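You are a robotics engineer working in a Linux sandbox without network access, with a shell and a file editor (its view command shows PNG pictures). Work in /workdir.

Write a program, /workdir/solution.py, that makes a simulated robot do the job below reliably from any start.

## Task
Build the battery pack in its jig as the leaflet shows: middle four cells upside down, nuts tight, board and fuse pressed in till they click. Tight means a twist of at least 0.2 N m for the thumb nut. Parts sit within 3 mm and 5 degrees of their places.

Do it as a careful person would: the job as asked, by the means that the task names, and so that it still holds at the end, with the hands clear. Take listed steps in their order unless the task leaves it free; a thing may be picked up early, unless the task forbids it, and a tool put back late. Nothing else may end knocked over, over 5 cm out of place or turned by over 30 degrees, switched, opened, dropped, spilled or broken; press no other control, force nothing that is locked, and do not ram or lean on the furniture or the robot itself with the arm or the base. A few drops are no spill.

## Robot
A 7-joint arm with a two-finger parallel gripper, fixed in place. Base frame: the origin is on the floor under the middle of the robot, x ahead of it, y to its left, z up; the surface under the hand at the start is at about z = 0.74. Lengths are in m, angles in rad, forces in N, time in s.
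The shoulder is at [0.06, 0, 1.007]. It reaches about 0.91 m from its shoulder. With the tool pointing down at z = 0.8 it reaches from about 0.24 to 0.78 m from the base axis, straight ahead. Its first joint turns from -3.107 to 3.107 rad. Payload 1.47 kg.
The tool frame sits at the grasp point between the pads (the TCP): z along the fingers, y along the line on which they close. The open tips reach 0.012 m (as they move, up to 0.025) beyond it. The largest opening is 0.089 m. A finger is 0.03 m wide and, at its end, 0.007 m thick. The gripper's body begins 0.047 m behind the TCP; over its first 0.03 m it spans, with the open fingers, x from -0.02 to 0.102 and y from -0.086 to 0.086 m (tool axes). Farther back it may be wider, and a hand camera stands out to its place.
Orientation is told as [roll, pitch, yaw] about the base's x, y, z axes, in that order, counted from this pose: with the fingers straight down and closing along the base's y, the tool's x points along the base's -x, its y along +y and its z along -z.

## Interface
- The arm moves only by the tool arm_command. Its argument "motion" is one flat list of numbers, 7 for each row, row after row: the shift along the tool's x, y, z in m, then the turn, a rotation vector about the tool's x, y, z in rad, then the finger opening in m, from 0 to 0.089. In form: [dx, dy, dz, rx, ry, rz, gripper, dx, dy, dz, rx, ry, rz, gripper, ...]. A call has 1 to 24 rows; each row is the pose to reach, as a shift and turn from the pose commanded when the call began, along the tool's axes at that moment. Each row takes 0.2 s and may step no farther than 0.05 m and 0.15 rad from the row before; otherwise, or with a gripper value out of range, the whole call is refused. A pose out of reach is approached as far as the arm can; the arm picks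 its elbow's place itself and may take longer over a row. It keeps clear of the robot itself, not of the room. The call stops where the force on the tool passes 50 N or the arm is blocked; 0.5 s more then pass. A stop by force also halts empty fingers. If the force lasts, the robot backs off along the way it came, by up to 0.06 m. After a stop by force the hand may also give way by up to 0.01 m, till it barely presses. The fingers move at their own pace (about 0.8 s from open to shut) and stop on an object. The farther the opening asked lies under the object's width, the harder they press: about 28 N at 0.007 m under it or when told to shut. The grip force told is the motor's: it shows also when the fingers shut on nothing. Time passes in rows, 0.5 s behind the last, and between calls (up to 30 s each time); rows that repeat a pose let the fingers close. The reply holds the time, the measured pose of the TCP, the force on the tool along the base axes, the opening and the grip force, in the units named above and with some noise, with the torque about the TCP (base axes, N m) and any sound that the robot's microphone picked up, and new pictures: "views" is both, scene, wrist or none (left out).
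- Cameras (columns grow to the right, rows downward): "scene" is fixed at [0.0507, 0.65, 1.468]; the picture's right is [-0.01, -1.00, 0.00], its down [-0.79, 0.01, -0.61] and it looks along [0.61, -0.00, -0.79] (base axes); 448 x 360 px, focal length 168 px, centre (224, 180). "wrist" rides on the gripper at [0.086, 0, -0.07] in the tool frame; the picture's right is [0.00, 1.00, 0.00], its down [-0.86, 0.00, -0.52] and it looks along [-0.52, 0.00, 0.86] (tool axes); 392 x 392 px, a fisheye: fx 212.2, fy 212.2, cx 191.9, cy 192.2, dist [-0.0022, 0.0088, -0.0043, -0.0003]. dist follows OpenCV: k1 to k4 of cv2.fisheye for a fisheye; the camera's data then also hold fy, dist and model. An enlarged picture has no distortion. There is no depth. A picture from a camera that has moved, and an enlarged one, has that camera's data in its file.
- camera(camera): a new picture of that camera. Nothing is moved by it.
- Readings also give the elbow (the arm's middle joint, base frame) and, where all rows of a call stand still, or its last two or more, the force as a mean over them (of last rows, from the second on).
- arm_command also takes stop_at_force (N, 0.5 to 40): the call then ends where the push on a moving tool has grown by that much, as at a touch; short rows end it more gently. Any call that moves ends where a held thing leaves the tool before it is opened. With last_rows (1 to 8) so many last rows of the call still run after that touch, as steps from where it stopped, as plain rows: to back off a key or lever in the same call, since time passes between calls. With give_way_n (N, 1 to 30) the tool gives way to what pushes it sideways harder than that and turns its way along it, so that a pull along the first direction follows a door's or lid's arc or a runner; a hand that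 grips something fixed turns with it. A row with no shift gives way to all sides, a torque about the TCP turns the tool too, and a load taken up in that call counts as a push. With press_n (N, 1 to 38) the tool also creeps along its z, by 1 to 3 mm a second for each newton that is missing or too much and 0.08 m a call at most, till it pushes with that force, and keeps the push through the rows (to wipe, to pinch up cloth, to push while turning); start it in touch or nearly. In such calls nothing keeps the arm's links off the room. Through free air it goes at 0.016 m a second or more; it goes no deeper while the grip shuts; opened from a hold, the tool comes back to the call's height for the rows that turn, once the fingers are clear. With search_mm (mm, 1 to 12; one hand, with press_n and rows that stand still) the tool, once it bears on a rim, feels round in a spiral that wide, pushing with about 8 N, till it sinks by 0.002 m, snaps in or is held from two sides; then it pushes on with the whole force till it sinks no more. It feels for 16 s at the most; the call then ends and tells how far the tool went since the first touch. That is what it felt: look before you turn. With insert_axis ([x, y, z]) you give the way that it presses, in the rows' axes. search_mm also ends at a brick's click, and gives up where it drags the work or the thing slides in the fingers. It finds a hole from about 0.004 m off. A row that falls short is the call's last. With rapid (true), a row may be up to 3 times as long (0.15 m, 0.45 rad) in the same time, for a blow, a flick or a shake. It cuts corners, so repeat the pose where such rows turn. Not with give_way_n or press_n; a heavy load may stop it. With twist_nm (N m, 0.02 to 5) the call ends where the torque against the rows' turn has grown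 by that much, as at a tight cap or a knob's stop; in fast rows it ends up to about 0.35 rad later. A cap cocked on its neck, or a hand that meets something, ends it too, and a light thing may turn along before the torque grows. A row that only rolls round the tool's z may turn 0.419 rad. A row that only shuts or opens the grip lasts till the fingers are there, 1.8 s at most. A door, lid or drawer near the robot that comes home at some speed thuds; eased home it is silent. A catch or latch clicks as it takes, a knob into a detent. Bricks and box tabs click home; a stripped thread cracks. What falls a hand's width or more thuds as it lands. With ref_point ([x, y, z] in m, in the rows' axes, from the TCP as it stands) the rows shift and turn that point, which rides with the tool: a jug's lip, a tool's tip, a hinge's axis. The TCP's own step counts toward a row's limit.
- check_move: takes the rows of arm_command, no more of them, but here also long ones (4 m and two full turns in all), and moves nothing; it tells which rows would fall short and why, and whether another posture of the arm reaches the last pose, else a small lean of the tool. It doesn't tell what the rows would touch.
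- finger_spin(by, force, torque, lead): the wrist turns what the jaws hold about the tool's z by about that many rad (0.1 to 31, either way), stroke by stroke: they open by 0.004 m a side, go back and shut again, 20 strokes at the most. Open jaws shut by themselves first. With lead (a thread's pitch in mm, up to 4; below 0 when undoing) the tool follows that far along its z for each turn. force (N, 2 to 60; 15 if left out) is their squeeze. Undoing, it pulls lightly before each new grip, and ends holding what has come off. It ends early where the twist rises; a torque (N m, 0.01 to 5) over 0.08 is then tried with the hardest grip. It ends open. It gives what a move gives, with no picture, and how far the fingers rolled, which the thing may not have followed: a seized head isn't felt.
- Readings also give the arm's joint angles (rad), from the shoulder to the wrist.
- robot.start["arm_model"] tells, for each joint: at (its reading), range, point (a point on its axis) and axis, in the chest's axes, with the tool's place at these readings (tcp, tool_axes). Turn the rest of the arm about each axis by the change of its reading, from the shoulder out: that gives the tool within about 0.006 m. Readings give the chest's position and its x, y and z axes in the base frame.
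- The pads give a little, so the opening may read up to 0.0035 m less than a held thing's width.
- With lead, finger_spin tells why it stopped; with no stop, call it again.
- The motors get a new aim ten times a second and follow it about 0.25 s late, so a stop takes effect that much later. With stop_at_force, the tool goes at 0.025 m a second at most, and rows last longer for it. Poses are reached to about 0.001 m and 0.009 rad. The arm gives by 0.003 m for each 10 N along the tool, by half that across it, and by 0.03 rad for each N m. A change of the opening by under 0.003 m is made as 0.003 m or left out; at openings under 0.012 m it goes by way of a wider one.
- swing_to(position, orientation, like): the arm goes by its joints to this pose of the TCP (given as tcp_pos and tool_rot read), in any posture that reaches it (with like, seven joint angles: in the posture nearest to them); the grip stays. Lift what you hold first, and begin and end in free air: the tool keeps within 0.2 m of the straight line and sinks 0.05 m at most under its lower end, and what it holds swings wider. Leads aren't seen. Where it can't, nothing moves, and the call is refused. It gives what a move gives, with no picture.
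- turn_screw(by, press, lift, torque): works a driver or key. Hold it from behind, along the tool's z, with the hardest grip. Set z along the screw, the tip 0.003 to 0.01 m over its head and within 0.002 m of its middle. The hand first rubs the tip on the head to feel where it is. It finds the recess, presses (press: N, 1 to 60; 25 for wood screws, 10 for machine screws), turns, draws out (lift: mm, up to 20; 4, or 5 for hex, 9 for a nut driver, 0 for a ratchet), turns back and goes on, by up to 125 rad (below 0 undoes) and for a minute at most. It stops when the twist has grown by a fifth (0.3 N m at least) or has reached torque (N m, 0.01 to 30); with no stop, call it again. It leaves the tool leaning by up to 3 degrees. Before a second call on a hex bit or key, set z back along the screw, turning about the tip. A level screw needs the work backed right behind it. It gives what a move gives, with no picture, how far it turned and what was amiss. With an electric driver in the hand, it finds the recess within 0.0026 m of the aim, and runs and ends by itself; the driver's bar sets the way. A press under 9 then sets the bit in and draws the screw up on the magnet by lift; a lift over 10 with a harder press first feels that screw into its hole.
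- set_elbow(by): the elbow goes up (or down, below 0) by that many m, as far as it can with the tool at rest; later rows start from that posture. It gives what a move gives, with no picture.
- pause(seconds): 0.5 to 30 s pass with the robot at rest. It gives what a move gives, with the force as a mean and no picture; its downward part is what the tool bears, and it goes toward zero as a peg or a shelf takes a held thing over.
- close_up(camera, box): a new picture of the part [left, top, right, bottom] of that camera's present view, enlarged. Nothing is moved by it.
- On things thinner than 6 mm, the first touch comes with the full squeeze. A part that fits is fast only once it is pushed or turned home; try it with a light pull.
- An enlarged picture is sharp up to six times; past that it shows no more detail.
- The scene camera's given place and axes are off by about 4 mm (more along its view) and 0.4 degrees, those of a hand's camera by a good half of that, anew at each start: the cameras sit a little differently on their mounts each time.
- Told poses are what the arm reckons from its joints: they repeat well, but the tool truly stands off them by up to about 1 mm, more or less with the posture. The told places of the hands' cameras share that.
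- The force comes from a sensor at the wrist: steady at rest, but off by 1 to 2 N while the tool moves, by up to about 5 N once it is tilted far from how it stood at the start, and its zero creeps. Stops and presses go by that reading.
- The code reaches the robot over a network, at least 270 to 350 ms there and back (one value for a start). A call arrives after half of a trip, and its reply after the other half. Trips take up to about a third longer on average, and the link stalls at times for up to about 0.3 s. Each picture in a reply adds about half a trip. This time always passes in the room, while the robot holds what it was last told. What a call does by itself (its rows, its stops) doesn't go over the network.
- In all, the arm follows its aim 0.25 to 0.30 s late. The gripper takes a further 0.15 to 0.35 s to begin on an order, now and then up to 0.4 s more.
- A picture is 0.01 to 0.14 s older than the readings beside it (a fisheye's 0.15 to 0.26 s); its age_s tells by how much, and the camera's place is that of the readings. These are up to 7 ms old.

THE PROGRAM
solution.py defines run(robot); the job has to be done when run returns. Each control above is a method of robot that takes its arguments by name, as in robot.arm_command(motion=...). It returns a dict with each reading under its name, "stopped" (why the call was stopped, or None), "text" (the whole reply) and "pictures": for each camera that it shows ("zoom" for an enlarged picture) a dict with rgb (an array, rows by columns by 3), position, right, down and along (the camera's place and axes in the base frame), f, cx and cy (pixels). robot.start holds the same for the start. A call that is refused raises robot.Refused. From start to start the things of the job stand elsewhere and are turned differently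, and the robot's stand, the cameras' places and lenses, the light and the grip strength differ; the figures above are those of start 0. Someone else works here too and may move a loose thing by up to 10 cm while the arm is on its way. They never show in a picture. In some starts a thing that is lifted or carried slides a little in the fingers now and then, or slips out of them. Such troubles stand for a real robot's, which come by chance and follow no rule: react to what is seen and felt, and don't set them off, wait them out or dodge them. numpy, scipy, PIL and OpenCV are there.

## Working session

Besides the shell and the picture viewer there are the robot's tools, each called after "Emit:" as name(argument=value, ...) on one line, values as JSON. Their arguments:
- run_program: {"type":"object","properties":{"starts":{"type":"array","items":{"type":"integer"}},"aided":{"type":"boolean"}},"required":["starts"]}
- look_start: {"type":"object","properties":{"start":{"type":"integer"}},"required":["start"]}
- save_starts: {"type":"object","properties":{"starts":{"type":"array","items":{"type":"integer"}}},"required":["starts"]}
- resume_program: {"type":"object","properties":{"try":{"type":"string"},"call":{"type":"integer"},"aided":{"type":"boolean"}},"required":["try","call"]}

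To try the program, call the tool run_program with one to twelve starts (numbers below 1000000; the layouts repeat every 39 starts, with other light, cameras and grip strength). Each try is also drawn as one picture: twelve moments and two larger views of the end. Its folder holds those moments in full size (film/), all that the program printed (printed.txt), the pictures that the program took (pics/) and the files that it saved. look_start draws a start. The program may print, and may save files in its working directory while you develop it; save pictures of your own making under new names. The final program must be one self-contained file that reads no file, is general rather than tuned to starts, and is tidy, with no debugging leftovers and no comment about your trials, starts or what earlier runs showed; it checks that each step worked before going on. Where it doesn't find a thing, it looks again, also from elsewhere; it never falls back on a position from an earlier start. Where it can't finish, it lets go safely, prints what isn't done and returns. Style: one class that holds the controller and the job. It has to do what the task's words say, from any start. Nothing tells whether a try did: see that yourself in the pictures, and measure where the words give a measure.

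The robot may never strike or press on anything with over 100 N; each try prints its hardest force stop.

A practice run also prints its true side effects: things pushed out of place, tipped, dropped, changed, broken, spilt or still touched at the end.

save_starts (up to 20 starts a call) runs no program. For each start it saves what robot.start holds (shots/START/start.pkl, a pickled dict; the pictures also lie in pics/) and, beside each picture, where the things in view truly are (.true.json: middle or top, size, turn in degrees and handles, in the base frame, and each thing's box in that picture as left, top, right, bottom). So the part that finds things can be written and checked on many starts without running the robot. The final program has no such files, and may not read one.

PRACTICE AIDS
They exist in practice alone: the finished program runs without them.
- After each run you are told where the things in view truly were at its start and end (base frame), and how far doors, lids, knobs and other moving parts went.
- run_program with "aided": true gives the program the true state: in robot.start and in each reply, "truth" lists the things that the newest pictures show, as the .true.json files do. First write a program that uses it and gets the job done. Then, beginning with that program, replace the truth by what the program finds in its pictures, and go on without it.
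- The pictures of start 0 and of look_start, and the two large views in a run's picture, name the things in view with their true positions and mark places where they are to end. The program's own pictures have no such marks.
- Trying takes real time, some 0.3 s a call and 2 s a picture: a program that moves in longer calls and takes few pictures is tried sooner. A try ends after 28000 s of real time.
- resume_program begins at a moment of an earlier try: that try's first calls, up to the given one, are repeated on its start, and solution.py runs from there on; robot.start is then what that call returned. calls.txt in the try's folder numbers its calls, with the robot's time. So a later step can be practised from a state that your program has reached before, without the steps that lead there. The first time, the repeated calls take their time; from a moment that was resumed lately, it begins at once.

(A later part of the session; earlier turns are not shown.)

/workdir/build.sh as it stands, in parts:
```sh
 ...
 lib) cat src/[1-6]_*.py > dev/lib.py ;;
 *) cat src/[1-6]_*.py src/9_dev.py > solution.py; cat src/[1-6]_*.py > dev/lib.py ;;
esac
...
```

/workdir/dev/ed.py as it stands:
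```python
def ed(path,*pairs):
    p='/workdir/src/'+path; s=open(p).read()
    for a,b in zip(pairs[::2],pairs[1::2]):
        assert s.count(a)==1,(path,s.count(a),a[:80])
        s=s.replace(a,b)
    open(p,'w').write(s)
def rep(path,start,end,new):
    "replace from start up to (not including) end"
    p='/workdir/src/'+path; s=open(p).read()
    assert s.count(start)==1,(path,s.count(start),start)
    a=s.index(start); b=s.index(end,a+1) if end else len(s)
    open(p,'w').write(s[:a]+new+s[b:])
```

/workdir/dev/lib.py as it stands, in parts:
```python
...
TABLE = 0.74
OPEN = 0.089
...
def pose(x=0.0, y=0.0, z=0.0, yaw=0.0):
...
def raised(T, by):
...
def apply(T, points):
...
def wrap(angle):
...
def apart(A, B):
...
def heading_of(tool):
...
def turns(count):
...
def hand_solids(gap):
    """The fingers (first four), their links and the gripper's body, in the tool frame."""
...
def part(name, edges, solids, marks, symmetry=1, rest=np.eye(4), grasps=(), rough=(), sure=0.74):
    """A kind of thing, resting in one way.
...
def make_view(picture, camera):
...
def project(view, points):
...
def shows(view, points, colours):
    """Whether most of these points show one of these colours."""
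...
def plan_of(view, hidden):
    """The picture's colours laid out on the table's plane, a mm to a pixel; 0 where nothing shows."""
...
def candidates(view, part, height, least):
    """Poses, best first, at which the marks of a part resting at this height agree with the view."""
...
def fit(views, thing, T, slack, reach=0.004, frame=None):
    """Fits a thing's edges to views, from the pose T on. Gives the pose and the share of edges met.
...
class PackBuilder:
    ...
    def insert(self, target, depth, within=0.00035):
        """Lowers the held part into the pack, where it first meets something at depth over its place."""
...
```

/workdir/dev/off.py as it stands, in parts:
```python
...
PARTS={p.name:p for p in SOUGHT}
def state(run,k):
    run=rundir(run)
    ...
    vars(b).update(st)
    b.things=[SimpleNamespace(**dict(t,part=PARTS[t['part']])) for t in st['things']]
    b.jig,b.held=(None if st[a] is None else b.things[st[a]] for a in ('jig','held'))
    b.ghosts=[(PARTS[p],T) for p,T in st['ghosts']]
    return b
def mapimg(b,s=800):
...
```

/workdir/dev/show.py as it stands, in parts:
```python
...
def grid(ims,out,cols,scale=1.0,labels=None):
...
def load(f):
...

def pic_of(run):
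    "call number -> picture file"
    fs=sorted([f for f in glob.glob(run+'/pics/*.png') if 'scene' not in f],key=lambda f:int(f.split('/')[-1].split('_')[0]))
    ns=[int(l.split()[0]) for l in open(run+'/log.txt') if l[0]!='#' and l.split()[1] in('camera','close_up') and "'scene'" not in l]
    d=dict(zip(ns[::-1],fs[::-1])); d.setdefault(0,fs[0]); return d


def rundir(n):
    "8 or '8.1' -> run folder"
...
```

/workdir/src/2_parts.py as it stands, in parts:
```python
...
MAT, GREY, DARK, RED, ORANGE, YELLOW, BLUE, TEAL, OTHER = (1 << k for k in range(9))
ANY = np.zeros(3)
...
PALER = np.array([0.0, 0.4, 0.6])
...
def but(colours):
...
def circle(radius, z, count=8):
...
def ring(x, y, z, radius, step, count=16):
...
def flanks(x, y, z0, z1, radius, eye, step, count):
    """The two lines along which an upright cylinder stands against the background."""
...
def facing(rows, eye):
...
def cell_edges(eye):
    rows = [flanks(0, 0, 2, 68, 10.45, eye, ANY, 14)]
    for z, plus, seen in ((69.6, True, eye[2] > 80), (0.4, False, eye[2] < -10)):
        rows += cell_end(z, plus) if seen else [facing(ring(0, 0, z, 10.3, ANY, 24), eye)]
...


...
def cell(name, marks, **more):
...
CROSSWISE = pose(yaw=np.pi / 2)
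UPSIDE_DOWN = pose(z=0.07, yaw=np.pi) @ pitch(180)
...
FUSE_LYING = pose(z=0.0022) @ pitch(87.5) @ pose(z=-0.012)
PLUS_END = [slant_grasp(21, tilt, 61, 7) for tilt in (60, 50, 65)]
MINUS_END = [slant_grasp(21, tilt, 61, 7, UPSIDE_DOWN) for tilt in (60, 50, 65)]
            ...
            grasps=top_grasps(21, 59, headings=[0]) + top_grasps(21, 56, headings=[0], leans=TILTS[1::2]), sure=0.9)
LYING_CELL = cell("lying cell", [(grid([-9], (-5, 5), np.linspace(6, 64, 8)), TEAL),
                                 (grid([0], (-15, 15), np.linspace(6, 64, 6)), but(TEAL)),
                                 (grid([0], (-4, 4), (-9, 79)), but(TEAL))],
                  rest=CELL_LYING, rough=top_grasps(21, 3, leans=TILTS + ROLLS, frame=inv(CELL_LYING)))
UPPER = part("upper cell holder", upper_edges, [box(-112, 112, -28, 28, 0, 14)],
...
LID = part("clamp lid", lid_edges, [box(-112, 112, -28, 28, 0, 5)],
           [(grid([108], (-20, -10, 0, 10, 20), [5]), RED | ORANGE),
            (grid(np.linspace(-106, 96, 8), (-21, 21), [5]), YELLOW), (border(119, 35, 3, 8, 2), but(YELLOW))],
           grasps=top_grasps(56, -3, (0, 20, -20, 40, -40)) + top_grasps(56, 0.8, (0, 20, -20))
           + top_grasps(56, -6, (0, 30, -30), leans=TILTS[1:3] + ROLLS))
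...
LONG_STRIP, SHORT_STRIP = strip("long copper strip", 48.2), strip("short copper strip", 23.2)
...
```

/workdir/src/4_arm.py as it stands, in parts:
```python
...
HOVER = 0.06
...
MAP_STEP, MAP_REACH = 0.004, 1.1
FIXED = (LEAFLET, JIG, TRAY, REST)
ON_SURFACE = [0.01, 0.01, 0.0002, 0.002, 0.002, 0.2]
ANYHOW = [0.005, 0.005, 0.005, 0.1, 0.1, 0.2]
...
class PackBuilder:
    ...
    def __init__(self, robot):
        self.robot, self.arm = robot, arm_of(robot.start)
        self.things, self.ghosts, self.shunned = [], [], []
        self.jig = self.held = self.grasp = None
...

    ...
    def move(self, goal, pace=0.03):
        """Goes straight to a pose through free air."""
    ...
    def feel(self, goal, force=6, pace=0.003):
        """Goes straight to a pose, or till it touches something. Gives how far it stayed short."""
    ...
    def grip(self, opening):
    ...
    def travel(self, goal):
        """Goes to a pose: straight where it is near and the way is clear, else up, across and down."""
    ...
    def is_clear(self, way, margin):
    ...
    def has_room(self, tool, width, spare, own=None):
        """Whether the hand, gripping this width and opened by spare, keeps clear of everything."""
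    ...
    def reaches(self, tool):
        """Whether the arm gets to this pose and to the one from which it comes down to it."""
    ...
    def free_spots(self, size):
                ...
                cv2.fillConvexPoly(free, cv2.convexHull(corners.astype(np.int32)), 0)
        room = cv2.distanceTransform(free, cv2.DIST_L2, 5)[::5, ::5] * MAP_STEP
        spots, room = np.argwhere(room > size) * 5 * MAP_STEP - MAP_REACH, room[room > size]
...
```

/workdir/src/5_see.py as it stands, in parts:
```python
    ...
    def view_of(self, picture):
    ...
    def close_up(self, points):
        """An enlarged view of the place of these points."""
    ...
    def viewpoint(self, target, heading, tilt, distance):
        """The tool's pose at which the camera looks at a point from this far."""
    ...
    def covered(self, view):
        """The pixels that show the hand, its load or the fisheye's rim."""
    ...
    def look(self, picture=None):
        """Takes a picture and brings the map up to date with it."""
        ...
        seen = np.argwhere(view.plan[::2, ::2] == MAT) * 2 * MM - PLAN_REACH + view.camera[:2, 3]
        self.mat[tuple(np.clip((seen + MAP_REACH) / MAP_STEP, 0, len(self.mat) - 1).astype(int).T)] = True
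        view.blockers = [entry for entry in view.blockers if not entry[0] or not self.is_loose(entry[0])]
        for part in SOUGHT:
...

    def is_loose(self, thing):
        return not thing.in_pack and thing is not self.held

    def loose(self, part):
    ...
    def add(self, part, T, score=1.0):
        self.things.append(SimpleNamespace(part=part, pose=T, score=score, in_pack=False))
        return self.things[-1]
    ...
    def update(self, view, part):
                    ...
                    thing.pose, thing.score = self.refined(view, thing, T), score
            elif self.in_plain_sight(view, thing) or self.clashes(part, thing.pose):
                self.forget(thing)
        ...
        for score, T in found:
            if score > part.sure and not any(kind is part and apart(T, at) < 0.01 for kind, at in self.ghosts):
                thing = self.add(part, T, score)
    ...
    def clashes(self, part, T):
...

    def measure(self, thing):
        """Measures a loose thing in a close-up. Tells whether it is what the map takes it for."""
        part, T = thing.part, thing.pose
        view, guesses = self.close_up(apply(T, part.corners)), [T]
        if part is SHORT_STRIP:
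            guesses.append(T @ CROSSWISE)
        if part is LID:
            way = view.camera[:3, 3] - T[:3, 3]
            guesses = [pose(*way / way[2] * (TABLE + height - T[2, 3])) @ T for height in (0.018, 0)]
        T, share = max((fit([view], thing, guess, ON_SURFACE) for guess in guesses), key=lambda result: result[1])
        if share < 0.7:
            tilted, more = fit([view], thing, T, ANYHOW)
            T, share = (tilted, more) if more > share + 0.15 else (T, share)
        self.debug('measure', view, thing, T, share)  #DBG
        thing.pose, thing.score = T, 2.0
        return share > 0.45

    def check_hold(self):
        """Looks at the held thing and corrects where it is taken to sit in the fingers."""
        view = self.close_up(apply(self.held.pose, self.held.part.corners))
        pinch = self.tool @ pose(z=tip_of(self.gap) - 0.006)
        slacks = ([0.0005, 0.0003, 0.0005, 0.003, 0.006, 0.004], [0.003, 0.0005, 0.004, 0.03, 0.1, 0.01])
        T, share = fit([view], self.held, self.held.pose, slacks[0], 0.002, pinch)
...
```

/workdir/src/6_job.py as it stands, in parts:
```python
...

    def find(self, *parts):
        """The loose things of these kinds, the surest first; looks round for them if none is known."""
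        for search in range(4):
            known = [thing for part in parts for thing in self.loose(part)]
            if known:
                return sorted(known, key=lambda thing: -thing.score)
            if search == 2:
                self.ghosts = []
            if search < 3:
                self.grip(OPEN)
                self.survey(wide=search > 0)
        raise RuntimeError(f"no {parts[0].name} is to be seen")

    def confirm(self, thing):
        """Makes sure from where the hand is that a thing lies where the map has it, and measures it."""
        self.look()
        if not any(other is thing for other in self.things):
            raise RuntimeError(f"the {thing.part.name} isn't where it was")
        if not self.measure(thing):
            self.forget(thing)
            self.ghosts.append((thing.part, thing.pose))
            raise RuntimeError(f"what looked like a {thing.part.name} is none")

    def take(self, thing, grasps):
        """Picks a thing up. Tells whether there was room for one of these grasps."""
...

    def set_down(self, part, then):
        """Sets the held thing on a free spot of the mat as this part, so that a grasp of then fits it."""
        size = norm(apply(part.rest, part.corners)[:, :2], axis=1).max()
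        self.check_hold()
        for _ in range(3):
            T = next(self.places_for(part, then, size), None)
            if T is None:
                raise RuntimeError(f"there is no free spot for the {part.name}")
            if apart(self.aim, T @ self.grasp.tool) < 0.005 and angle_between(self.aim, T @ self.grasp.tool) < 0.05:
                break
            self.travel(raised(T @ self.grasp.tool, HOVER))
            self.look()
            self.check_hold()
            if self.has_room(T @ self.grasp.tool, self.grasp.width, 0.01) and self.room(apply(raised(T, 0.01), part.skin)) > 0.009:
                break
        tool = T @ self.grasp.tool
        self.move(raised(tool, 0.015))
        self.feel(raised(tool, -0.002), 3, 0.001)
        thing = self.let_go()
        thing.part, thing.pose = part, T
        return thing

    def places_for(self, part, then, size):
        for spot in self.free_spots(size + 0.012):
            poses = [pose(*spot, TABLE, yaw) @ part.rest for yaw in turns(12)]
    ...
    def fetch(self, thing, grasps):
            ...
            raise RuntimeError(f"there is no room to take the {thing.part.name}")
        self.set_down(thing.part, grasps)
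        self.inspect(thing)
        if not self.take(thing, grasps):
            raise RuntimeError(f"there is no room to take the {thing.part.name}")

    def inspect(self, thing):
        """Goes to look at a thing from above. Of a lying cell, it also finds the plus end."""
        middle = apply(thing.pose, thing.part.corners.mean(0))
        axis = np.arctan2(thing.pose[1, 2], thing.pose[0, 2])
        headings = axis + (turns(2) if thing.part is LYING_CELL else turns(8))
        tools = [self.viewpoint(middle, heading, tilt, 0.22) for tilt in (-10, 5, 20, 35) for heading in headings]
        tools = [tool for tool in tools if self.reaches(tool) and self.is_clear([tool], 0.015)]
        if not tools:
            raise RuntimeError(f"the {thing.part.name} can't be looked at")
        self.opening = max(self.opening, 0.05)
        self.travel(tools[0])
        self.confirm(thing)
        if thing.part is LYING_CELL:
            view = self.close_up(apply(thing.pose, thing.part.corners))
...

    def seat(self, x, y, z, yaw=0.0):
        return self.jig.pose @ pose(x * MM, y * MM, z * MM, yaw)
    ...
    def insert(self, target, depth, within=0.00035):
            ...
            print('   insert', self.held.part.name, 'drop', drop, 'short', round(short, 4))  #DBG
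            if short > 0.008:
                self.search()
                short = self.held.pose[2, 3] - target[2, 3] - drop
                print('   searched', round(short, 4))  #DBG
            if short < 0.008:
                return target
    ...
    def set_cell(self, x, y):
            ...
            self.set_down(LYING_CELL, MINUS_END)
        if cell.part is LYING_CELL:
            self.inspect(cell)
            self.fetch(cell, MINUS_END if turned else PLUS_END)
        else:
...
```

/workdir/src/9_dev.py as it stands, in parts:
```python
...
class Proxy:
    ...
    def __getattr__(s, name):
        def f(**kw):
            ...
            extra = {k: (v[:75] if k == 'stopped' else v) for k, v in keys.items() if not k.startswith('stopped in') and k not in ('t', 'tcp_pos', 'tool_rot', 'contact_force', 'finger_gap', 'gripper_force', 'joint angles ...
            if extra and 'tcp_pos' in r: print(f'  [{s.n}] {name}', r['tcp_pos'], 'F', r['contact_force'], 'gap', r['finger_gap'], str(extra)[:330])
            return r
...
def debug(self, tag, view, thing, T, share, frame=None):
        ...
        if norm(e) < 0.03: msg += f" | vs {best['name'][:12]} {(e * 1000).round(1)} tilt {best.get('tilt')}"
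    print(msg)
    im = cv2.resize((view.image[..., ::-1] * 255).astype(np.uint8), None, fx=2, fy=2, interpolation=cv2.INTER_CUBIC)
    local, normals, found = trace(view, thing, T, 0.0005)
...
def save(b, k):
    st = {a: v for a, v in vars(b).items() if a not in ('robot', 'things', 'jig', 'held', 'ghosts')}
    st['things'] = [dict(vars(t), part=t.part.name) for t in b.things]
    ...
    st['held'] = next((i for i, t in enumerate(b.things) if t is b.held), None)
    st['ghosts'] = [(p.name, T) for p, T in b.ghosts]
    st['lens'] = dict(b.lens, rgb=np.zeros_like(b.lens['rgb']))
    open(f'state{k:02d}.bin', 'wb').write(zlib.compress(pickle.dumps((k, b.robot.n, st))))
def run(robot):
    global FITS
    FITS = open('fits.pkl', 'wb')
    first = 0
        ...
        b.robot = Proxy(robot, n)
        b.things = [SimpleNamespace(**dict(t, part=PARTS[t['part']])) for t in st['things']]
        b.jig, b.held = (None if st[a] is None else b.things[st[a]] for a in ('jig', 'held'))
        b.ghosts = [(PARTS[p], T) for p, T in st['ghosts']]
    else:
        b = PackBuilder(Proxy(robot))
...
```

View /workdir/pics/a.png

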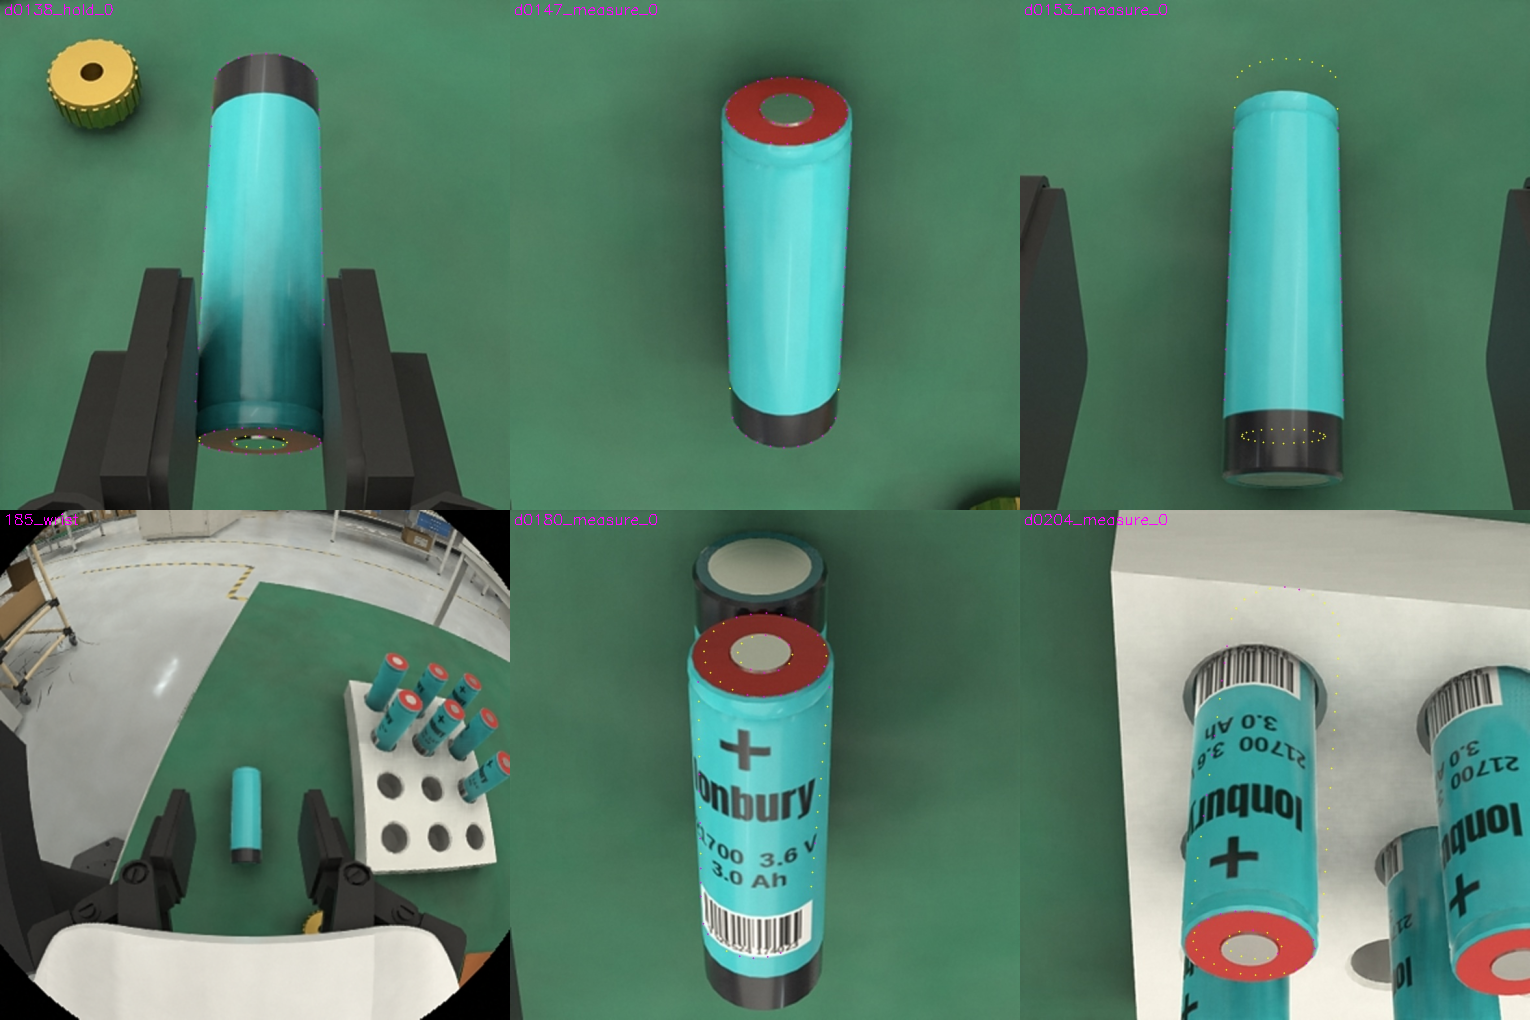

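```bash
cd /workdir/dev && cat >> off.py <<'E'

def fits(run):
    f=open(rundir(run)+'/fits.pkl','rb'); out=[]
    while True:
        try: out.append(pickle.load(f))
        except EOFError: return out
def fitview(run,e):
    "view and thing of a recorded fit"
    pic=load(pic_of(rundir(run))[e['n']]); view=make_view(pic,e['camera'])
    things=[SimpleNamespace(part=PARTS[p],pose=T,own=o) for p,T,o in e['things']]
    view.blockers=[(None,e['tool'],hand_solids(e['gap']))]+[(t,t.pose,t.part.solids) for t in things]
    return view,next(t for t in things if t.own)
E
python3 - <<'E'
s=open('/workdir/dev/show.py').read()
a=s.index('def pic_of'); b=s.index('def rundir')
s=s[:a]+'''def pic_of(run):
    "call number -> picture file"
    fs=sorted([f for f in glob.glob(run+'/pics/*.png') if 'scene' not in f],key=lambda f:int(f.split('/')[-1].split('_')[0]))
    ns=[int(l.split()[0]) for l in open(run+'/log.txt') if l[0]!='#' and l.split()[1] in('camera','close_up') and "'scene'" not in l]
    d=dict(zip(ns[::-1],fs[::-1])); d.setdefault(0,fs[0]); return d


'''+s[b:]
open('/workdir/dev/show.py','w').write(s)
E
cat > t7.py <<'E'
from off import *
for e in fits(10):
    if e['n'] in (138,147):
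        view,t=fitview(10,e)
        zs=np.arange(4,14,0.25)
        px=project(view,apply(e['T'],grid([-10.0],[3],zs))).astype(np.float32)
        g=cv2.remap(view.image,px[None],None,cv2.INTER_LINEAR)[0][:,1]
        print(e['n'],zs[np.abs(np.diff(g)).argmax()]+0.125)
# residuals of the cell's edges by group
E
python3 t7.py
```

```text
138 9.625
147 9.625
```

```bash
cd /workdir/dev && python3 - <<'E'
from ed import *
ed('2_parts.py','''    rows = [flanks(0, 0, 2, 68, 10.45, eye, ANY, 14)]
''','''    band = facing(ring(0, 0, 9.65, 10.45, PALER, 20), eye)
    band[:, 6:9] = 0, 0, -1
    rows = [flanks(0, 0, 2, 68, 10.45, eye, ANY, 14), band]
''',
'''LYING_CELL = cell("lying cell", [(grid([-9], (-5, 5), np.linspace(6, 64, 8)), TEAL),
                                 (grid([0], (-15, 15), np.linspace(6, 64, 6)), but(TEAL)),
                                 (grid([0], (-4, 4), (-9, 79)), but(TEAL))],
''','''LYING_CELL = cell("lying cell", [(grid([-9], (-5, 0, 5), (63, 59, 13)), TEAL), (BAND, DARK),
                                 (grid([-10], [0], np.linspace(20, 52, 5)), TEAL | DARK | GREY),
                                 (np.vstack([grid([0], (-15, 15), (6, 20, 35, 50, 64)), grid([0], (-4, 4), (-9, 79))]),
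                                  but(TEAL))],
''',
'PLUS_END = [','BAND = grid([-9], (-5.5, -2, 2, 5.5), (3, 6.5))\nPLUS_END = [')
ed('4_arm.py','self.things, self.ghosts, self.shunned = [], [], []','self.things, self.shunned = [], []')
ed('5_see.py',
'''        self.mat[tuple(np.clip((seen + MAP_REACH) / MAP_STEP, 0, len(self.mat) - 1).astype(int).T)] = True
''','''        self.mat[self.on_map(seen)] = True
''',
'''    def is_loose(''','''    def on_map(self, places):
        return tuple(np.clip((places + MAP_REACH) / MAP_STEP, 0, len(self.mat) - 1).astype(int).T)

    def is_loose(''',
'score=score, in_pack=False))','score=score, doubts=0, in_pack=False))',
'''            elif self.in_plain_sight(view, thing) or self.clashes(part, thing.pose):''',
'''            elif part not in FIXED and (self.in_plain_sight(view, thing) or self.clashes(part, thing.pose)):''',
'''            if score > part.sure and not any(kind is part and apart(T, at) < 0.01 for kind, at in self.ghosts):''','''            if score > part.sure:''')
rep('5_see.py','    def measure(','    def check_hold(','''    def measure(self, thing):
        """Measures a loose thing in a close-up. Tells whether it is what the map takes it for."""
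        part, T = thing.part, thing.pose
        view, guesses = self.close_up(apply(T, part.corners)), [T]
        if part is SHORT_STRIP:
            guesses.append(T @ CROSSWISE)
        if part is LYING_CELL and not shows(view, apply(T, BAND), DARK):
            guesses = [T @ UPSIDE_DOWN]
        if part is LID:
            way = view.camera[:3, 3] - T[:3, 3]
            guesses = [pose(*way / way[2] * (TABLE + height - T[2, 3])) @ T for height in (0.018, 0)]
        T, share = max((fit([view], thing, guess, ON_SURFACE, reach) for guess in guesses for reach in (0.003, 0.007)),
                       key=lambda result: result[1])
        if share < 0.7:
            tilted, more = fit([view], thing, T, ANYHOW)
            T, share = (tilted, more) if more > share + 0.15 else (T, share)
        self.debug('measure', view, thing, T, share)  #DBG
        if share > 0.5:
            thing.pose, thing.score = T, 2.0
        return share > 0.5

''')
rep('6_job.py','    def find(self','    def take(','''    def find(self, *parts):
        """The loose things of these kinds, the surest first; looks round if none is beyond doubt."""
        for search in range(3):
            known = sorted((thing for part in parts for thing in self.loose(part)),
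                           key=lambda thing: (thing.doubts, -thing.score))
            if known and known[0].doubts <= search + 1:
                return [thing for thing in known if thing.doubts == known[0].doubts]
            if search < 2:
                self.grip(OPEN)
                self.survey(wide=search > 0)
        raise RuntimeError(f"no {parts[0].name} is to be seen")

    def confirm(self, thing):
        """Makes sure from where the hand is that a thing lies where the map has it, and measures it."""
        self.look()
        if not any(other is thing for other in self.things):
            raise RuntimeError(f"the {thing.part.name} isn't where it was")
        if not self.measure(thing):
            thing.doubts += 1
            raise RuntimeError(f"the {thing.part.name} doesn't look like one from near by")

''')
rep('6_job.py','    def set_down(','    def places_for(','''    def set_down(self, part, then):
        """Sets the held thing on a free spot of the mat as this part, so that a grasp of then fits it."""
        self.check_hold()
        for _ in range(4):
            T = next(self.places_for(part, then), None)
            if T is None:
                break
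            self.travel(raised(T @ self.grasp.tool, HOVER))
            self.look()
            self.check_hold()
            tool = T @ self.grasp.tool
            if self.has_room(tool, self.grasp.width, 0.01) and self.room(apply(raised(T, 0.01), part.skin)) > 0.009:
                self.move(raised(tool, 0.03))
                if self.feel(raised(tool, -0.002), 3, 0.002) < 0.006:
                    thing = self.let_go()
                    thing.part, thing.pose, thing.doubts = part, T, 0
                    return thing
                self.move(raised(tool, HOVER))
            self.avoided.append(T[:2, 3])
        raise RuntimeError(f"there is no free spot for the {part.name}")

''')
ed('6_job.py','''    def places_for(self, part, then, size):
''','''    def places_for(self, part, then):
        size = norm(apply(part.rest, part.corners)[:, :2], axis=1).max()
''',
'''        self.set_down(thing.part, grasps)
        self.inspect(thing)
''','''        self.set_down(thing.part, grasps)
''',
'''        if cell.part is LYING_CELL:
            self.inspect(cell)
''','''        if cell.part is LYING_CELL:
''',
'''            if short > 0.008:
                self.search()''','''            if short > 0.003:
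                self.search()''','if short < 0.008:','if short < 0.003:')
rep('6_job.py','    def inspect(','    def seat(','''    def inspect(self, thing):
        """Goes to look at a thing from above."""
        middle = apply(thing.pose, thing.part.corners.mean(0))
        tools = [self.viewpoint(middle, heading_of(self.aim) + turn, tilt, 0.22)
                 for tilt in (15, 0, 30, 45) for turn in sorted(wrap(turns(12)), key=abs)]
        tool = next((tool for tool in tools if self.reaches(tool) and self.is_clear([tool], 0.015)), None)
        if tool is None:
            raise RuntimeError(f"the {thing.part.name} can't be looked at")
        self.opening = max(self.opening, 0.05)
        self.travel(tool)
        self.confirm(thing)

''')
ed('4_arm.py','self.things, self.shunned = [], []','self.things, self.shunned, self.avoided = [], [], []',
'''        room = cv2.distanceTransform(''','''        for spot in self.avoided:
            cv2.circle(free, [int(v) for v in (spot[::-1] + MAP_REACH) / MAP_STEP], 3, 0, -1)
        room = cv2.distanceTransform(''')
ed('9_dev.py',"    st['ghosts'] = [(p.name, T) for p, T in b.ghosts]\n","","        b.ghosts = [(PARTS[p], T) for p, T in st['ghosts']]\n","        vars(b).setdefault('avoided', [])\n",
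"SimpleNamespace(**dict(t, part=PARTS[t['part']]))","SimpleNamespace(**{'doubts': 0, **t, 'part': PARTS[t['part']]})",", 'ghosts')}",")}")
s=open('/workdir/dev/off.py').read().replace("    b.ghosts=[(PARTS[p],T) for p,T in st['ghosts']]\n","").replace("SimpleNamespace(**dict(t,part=PARTS[t['part']]))","SimpleNamespace(**{'doubts':0,**t,'part':PARTS[t['part']]})")
open('/workdir/dev/off.py','w').write(s)
E
cd .. && ./build.sh lib && cd dev && cat > t8.py <<'E'
from off import *
run=rundir(10); P=pic_of(run); b=state(9,5); b.gap=0.05
for n in (146,152,179,183,190):
    view=b.view_of(load(P[n])); view.plan=plan_of(view,b.covered(view))
    print(n,[(round(s,2),apply(T,[0,0,.035]).round(3),T[:2,2].round(2)) for s,T in candidates(view,LYING_CELL,TABLE,0.3)[:3]])
for e in fits(10):
    if e['n'] in (138,147,153):
        view,t=fitview(10,e)
        for reach in (0.003,0.007):
            T,sh=fit([view],t,e['before'],ON_SURFACE,reach); print(e['n'],apply(T,[0,0,.035]).round(4),round(sh,2))
E
python3 t8.py
```

```text
1511 solution.py
146 [(np.float64(0.88), array([0.122, 0.441, 0.75 ]), array([-0.87,  0.5 ])), (np.float64(0.59), array([0.149, 0.581, 0.75 ]), array([0.94, 0.34])), (np.float64(0.44), array([0.201, 0.632, 0.75 ]), array([ 0.94, -0.34]))]
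152 [(np.float64(1.0), array([0.121, 0.441, 0.75 ]), array([-0.87,  0.5 ])), (np.float64(0.71), array([0.148, 0.631, 0.75 ]), array([0., 1.])), (np.float64(0.62), array([0.167, 0.602, 0.75 ]), array([-0.68,  0.74]))]
179 [(np.float64(0.75), array([0.163, 0.632, 0.75 ]), array([0.45, 0.89])), (np.float64(0.75), array([0.099, 0.458, 0.75 ]), array([ 0.87, -0.5 ])), (np.float64(0.71), array([0.142, 0.635, 0.75 ]), array([-0.17,  0.98]))]
183 [(np.float64(1.0), array([0.101, 0.455, 0.75 ]), array([ 0.87, -0.5 ])), (np.float64(0.62), array([0.145, 0.633, 0.75 ]), array([-0.17,  0.98])), (np.float64(0.62), array([0.189, 0.639, 0.75 ]), array([-0.66,  0.75]))]
190 [(np.float64(0.86), array([0.139, 0.432, 0.75 ]), array([ 0.87, -0.5 ])), (np.float64(0.54), array([0.151, 0.577, 0.75 ]), array([0.99, 0.13])), (np.float64(0.52), array([0.194, 0.555, 0.75 ]), array([-0.34,  0.94]))]
138 [0.12  0.44  0.811] 0.83
138 [0.12  0.44  0.811] 0.84
147 [0.121 0.442 0.75 ] 0.98
147 [0.121 0.442 0.75 ] 0.98
153 [0.115 0.445 0.75 ] 0.36
153 [0.111 0.447 0.75 ] 0.42
```

```bash
cd /workdir && python3 - <<'E'
import sys; sys.path.insert(0,'dev')
from ed import *
ed('9_dev.py',"    print(msg)\n","    FULL.write(msg + '\\n'); FULL.flush()\n    if share < 0.7 or tag in ('sits', 'jig') or np.abs(d[:3]).max() > 0.003: print(msg)\n",
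"    global FITS\n","    global FITS, FULL\n    FULL = open('fits.txt', 'w')\n",
"            if extra and 'tcp_pos' in r: print","            if extra and 'tcp_pos' in r and not (len(extra) == 1 and 'changed by as much' in str(r.get('stopped'))): print")
E
./mk.py --from 9 5
```

```text
resume 009_start0 call 124
ok 1513
```

Emit:
resume_program(try="009_start0", call=124, aided=true)

```text
start 0: the program ran to its end; ended at 1307 s after 493 calls; force stops 0; side effects: cp long is still touched; picture: runs/011_start0/film.png
truly, at the start (base frame, m): round cell middle [0.093, 0.596, 0.779], turned -106.0 degrees; round cell middle [0.127, 0.572, 0.779], turned -59.0 degrees; round cell middle [0.162, 0.547, 0.779], turned -12.0 degrees; round cell middle [0.196, 0.522, 0.779], turned -105.0 degrees; round cell middle [0.118, 0.63, 0.779], turned -58.0 degrees; round cell middle [0.152, 0.606, 0.779], turned -11.0 degrees; round cell middle [0.186, 0.581, 0.779], turned -104.0 degrees; round cell middle [0.22, 0.556, 0.779], turned -57.0 degrees; round cell middle [0.143, 0.664, 0.779], turned -10.0 degrees; round cell middle [0.177, 0.64, 0.779], turned -103.0 degrees; round cell middle [0.211, 0.615, 0.779], turned -56.0 degrees; round cell middle [0.245, 0.59, 0.779], turned -9.0 degrees; upper cell holder middle [0.539, 0.018, 0.747], turned 132.0 degrees; long copper strip middle [0.378, 0.516, 0.75], turned 134.0 degrees; short copper strip middle [0.393, 0.2, 0.75], turned -179.0 degrees; clamp lid middle [0.566, 0.155, 0.76], turned -38.0 degrees
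truly, at the end (base frame, m): round cell middle [0.361, 0.435, 0.789], turned -100.0 degrees; round cell middle [0.343, 0.417, 0.789], turned -68.0 degrees; upper cell holder middle [0.396, 0.381, 0.819], turned -45.0 degrees; long copper strip middle [0.38, 0.394, 0.845], turned -45.0 degrees; short copper strip middle [0.393, 0.2, 0.75], turned -179.0 degrees; clamp lid middle [0.566, 0.155, 0.76], turned -38.0 degrees; thumb nut middle [0.217, 0.444, 0.747], turned 161.0 degrees; thumb nut middle [0.265, 0.329, 0.747], turned -65.0 degrees; fused circuit board middle [0.766, 0.298, 0.749], turned 43.0 degrees; flat fuse middle [0.456, 0.148, 0.742], turned 14.0 degrees; lower cell holder middle [0.396, 0.381, 0.794], turned -45.0 degrees; leaflet middle [0.583, 0.577, 0.873], turned -49.0 degrees; twelve-well cell stand middle [0.169, 0.593, 0.751], turned -36.0 degrees
0.3751, 0.4019, 0.8557] F [0.4, -3.6, 8.7] gap 0.002 {'the tool went since the first touch': [-0.0035, 0.0011, -0.0002]}
   searched 0.0038
   insert long copper strip drop 0.0 short 0.0039
  [467] arm_command [0.3767, 0.4022, 0.8551] F [-1.6, -5.0, 9.8] gap 0.002 {'the tool went since the first touch': [-0.0016, 0.001, -0.0001]}
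   searched 0.0034
long strip: the long copper strip doesn't go in
   insert long copper strip drop 0.0 short 0.004
  [499] arm_command [0.3766, 0.3991, 0.855] F [0.9, -2.0, 9.5] gap 0.002 {'the tool went since the first touch': [-0.0019, -0.0019, -0.0002]}
   searched 0.0038
   insert long copper strip drop 0.0 short 0.004
  [507] arm_command [0.3761, 0.3998, 0.8549] F [-0.3, -0.5, 7.7] gap 0.002 {'the tool went since the first touch': [-0.0023, -0.0016, -0.0001]}
   searched 0.0038
   insert long copper strip drop 0.0 short 0.004
  [517] arm_command [0.3761, 0.4014, 0.8546] F [0.3, -3.6, 8.9] gap 0.002 {'the tool went since the first touch': [-0.0021, 0.0005, -0.0002]}
   searched 0.0037
long strip: the long copper strip doesn't go in
   insert long copper strip drop 0.0 short 0.004
  [548] arm_command [0.3808, 0.3987, 0.8556] F [-0.3, 2.2, 7.3] gap 0.002 {'the tool went since the first touch': [0.002, -0.0015, -0.0001]}
   searched 0.0037
   insert long copper strip drop 0.0 short 0.004
  [555] arm_command [0.3769, 0.3992, 0.8552] F [0.8, -2.3, 9.5] gap 0.002 {'the tool went since the first touch': [-0.0024, -0.0014, -0.0002]}
   searched 0.0035
   insert long copper strip drop 0.0 short 0.0036
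  [564] arm_command [0.3785, 0.3974, 0.8549] F [0.9, 0.9, 8.0] gap 0.002 {'the tool went since the first touch': [-0.0004, -0.0026, -0.0002]}
   searched 0.0034
long strip: the long copper strip doesn't go in
   insert long copper strip drop 0.0 short 0.0038
  [595] arm_command [0.3748, 0.4012, 0.8555] F [0.5, -3.9, 10.6] gap 0.002 {'the tool went since the first touch': [-0.0033, 0.0, -0.0001]}
   searched 0.0039
   insert long copper strip drop 0.0 short 0.0041
  [603] arm_command [0.3749, 0.4007, 0.855] F [-1.1, -1.9, 10.5] gap 0.002 {'the tool went since the first touch': [-0.0034, -0.0008, -0.0002]}
   searched 0.0036
   insert long copper strip drop 0.0 short 0.004
  [613] arm_command [0.3774, 0.398, 0.855] F [0.6, 5.4, 7.5] gap 0.002 {'the tool went since the first touch': [-0.0007, -0.0031, -0.0001]}
   searched 0.0037
long strip: the long copper strip doesn't go in
Not done: long strip
== end call 615 t 1307.2 cpu 34
   cells 0
```

```bash
cd /workdir; cut -c1-170 runs/011_start0/printed.txt | head -50; grep -n "upper\|strip" runs/011_start0/fits.txt | head -12 | cut -c1-190; ./ov.py 11 5 0.4 sits
```

```text
== step 5 cell 5 call 124 t 0 cpu 1
   insert lying cell drop 0.0 short 0.0008
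  [163] sits lying cell share 0.68 change [ 0.1 -0.2 -0.2] [-0.  0.  0.] at [0.3957 0.3999 0.7888] | vs round cell [-0.3 -0.1 -0.2] tilt 180
== step 6 cell 6 call 163 t 294.3 cpu 5
  REFUSED 193 swing_to it found no way there; nothing moved
   insert lying cell drop 0.011 short 0.0002
  [203] sits lying cell share 0.69 change [-0.4 -0.1 -0. ] [-0.  0.  0.] at [0.3775 0.3823 0.7889] | vs round cell [-0.5  0.3 -0.1] tilt 180
== step 7 cell 7 call 203 t 372.8 cpu 9
   insert lying cell drop 0.0 short 0.0008
  [242] sits lying cell share 0.69 change [-0.1 -0.   0.1] [-0.  0. -0.] at [0.4132 0.3823 0.789 ] | vs round cell [0.2 0.3 0. ] tilt 180
== step 8 cell 8 call 242 t 451.6 cpu 12
  REFUSED 272 swing_to it found no way there; nothing moved
   insert lying cell drop 0.011 short 0.0003
  [282] sits lying cell share 0.71 change [-0.4  0.1  0.2] [-0.  0.  0.] at [0.3951 0.3648 0.7891] | vs round cell [-0.9 -0.2  0.1] tilt 180
== step 9 cell 9 call 282 t 531.5 cpu 16
   insert cell drop 0.012 short 0.0003
  [301] sits cell share 0.86 change [-0.4  0.5  0. ] [-0.1 -0.  -0. ] at [0.4306 0.3652 0.789 ] | vs round cell [-0.4  0.2 -0. ] tilt 0
== step 10 cell 10 call 301 t 566.0 cpu 18
   insert cell drop 0.012 short 0.0005
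  [320] sits cell share 0.88 change [-0.1  0.1  0.1] [-0. -0. -0.] at [0.4131 0.3472 0.7891] | vs round cell [0.1 0.2 0.1] tilt 0
== step 11 cell 11 call 320 t 599.4 cpu 20
   insert cell drop 0.012 short 0.0002
  [339] sits cell share 1.00 change [-0.1  0.1  0.2] [-0. -0. -0.] at [0.4485 0.3471 0.7891] | vs round cell [-0.5  0.1  0.1] tilt 0
== step 12 cell 12 call 339 t 633.7 cpu 21
   insert cell drop 0.012 short 0.0006
  [358] sits cell share 0.80 change [-0.6  0.5  0.1] [-0.1 -0.1 -0. ] at [0.4303 0.3299 0.7891] | vs round cell [-0.7  0.9  0.1] tilt 0
== step 13 upper cell holder call 358 t 669.8 cpu 23
   insert upper cell holder drop 0.0 short 0.0014
  [379] sits upper cell holder share 0.80 change [-0.2  0.2  0.2] [-0. -0.  0.] at [0.3953 0.3825 0.8182] | vs upper cell h [-0.7  0.5 -0.8] tilt 0
== step 14 long strip call 379 t 708.6 cpu 24
   insert long copper strip drop 0.0 short 0.0038
  [396] arm_command [0.3849, 0.3908, 0.8588] F [0.0, -1.2, 6.7] gap 0.002 {'the tool went since the first touch': [-0.0027, -0.0012, -0.0004]}
   searched 0.0032
   insert long copper strip drop 0.0 short 0.0037
  [403] arm_command [0.387, 0.3941, 0.8585] F [-1.3, -5.9, 8.6] gap 0.002 {'the tool went since the first touch': [-0.0005, 0.0022, -0.0003]}
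   searched 0.0032
   insert long copper strip drop 0.0 short 0.0034
  [417] arm_command [0.3873, 0.392, 0.8582] F [-0.6, -4.3, 8.3] gap 0.002 {'the tool went since the first touch': [0.0002, -0.0002, -0.0002]}
   searched 0.0032
long strip: the long copper strip doesn't go in
   insert long copper strip drop 0.0 short 0.004
  [450] arm_command [0.3758, 0.4009, 0.8557] F [0.2, -3.1, 9.5] gap 0.002 {'the tool went since the first touch': [-0.0028, 0.0001, -0.0002]}
   searched 0.0036
   insert long copper strip drop 0.0 short 0.004
  [457] arm_command [0.3751, 0.4019, 0.8557] F [0.4, -3.6, 8.7] gap 0.002 {'the tool went since the first touch': [-0.0035, 0.0011, -0.0002]}
   searched 0.0038
   insert long copper strip drop 0.0 short 0.0039
  [467] arm_command [0.3767, 0.4022, 0.8551] F [-1.6, -5.0, 9.8] gap 0.002 {'the tool went since the first touch': [-0.0016, 0.001, -0.0001]}
   searched 0.0034
long strip: the long copper strip doesn't go in
45:  [362] measure upper cell holder share 0.99 change [ 0.4 -0.6  0.1] [-0.  -0.   0.1] at [0.5391 0.0179 0.7471] | vs upper cell h [ 0.1 -0.1  0.1] tilt 0
46:  [368] hold upper cell holder share 0.90 change [ 0.3  0.1 -0.2] [-0.   0.1  0. ] at [0.5386 0.0181 0.8819] | vs upper cell h [-0.4  0.1 -0.1] tilt 0
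47:  [371] hold upper cell holder share 0.90 change [ 0.1  0.  -0.2] [0. 0. 0.] at [0.3947 0.3834 0.8569] | vs upper cell h [-0.3  0.4 -0.1] tilt 0
48:  [379] sits upper cell holder share 0.80 change [-0.2  0.2  0.2] [-0. -0.  0.] at [0.3953 0.3825 0.8182] | vs upper cell h [-0.7  0.5 -0.8] tilt 0
49:  [383] measure long copper strip share 1.00 change [-0.1 -0.9 -0.1] [-0.  -0.   0.1] at [0.3782 0.5159 0.7499] | vs long copper  [ 0.2 -0.1 -0.1] tilt 0
50:  [389] hold long copper strip share 0.98 change [-0. -0. -0.] [-0.  0.  0.] at [0.3784 0.5158 0.8843] | vs long copper  [-0.6  0.8 -0.7] tilt 0
51:  [393] hold long copper strip share 1.00 change [-0.  0.  0.] [-0.  0.  0.] at [0.3775 0.4003 0.8433] | vs long copper  [-0.5  0.3 -0.7] tilt 0
52:  [400] hold long copper strip share 1.00 change [ 0.1  0.  -0.2] [-0.  0.  0.] at [0.3777 0.4001 0.8449] | vs long copper  [-0.3  0.1 -0.1] tilt 0
53:  [407] hold long copper strip share 1.00 change [-0.  -0.1 -0.4] [ 0. -0. -0.] at [0.3776 0.3997 0.8437] | vs long copper  [-0.4 -0.3 -1.3] tilt 0
54:  [421] hold long copper strip share 1.00 change [ 0.2 -0.  -0.3] [ 0.  0. -0.] at [0.3784 0.4012 0.8858] | vs long copper  [-0.6  0.2 -0.2] tilt 0
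55:  [425] hold long copper strip share 1.00 change [ 0.1  0.1 -0.2] [-0.  0. -0.] at [0.5995 0.2797 0.8098] | vs long copper  [-0.5 -0.3 -0.2] tilt 0
56:  [436] measure long copper strip share 1.00 change [-0.1  0.5 -0.1] [ 0.   0.  -0.1] at [0.5999 0.2805 0.7499] | vs long copper  [-0.1  0.5 -0.1] tilt 0
```

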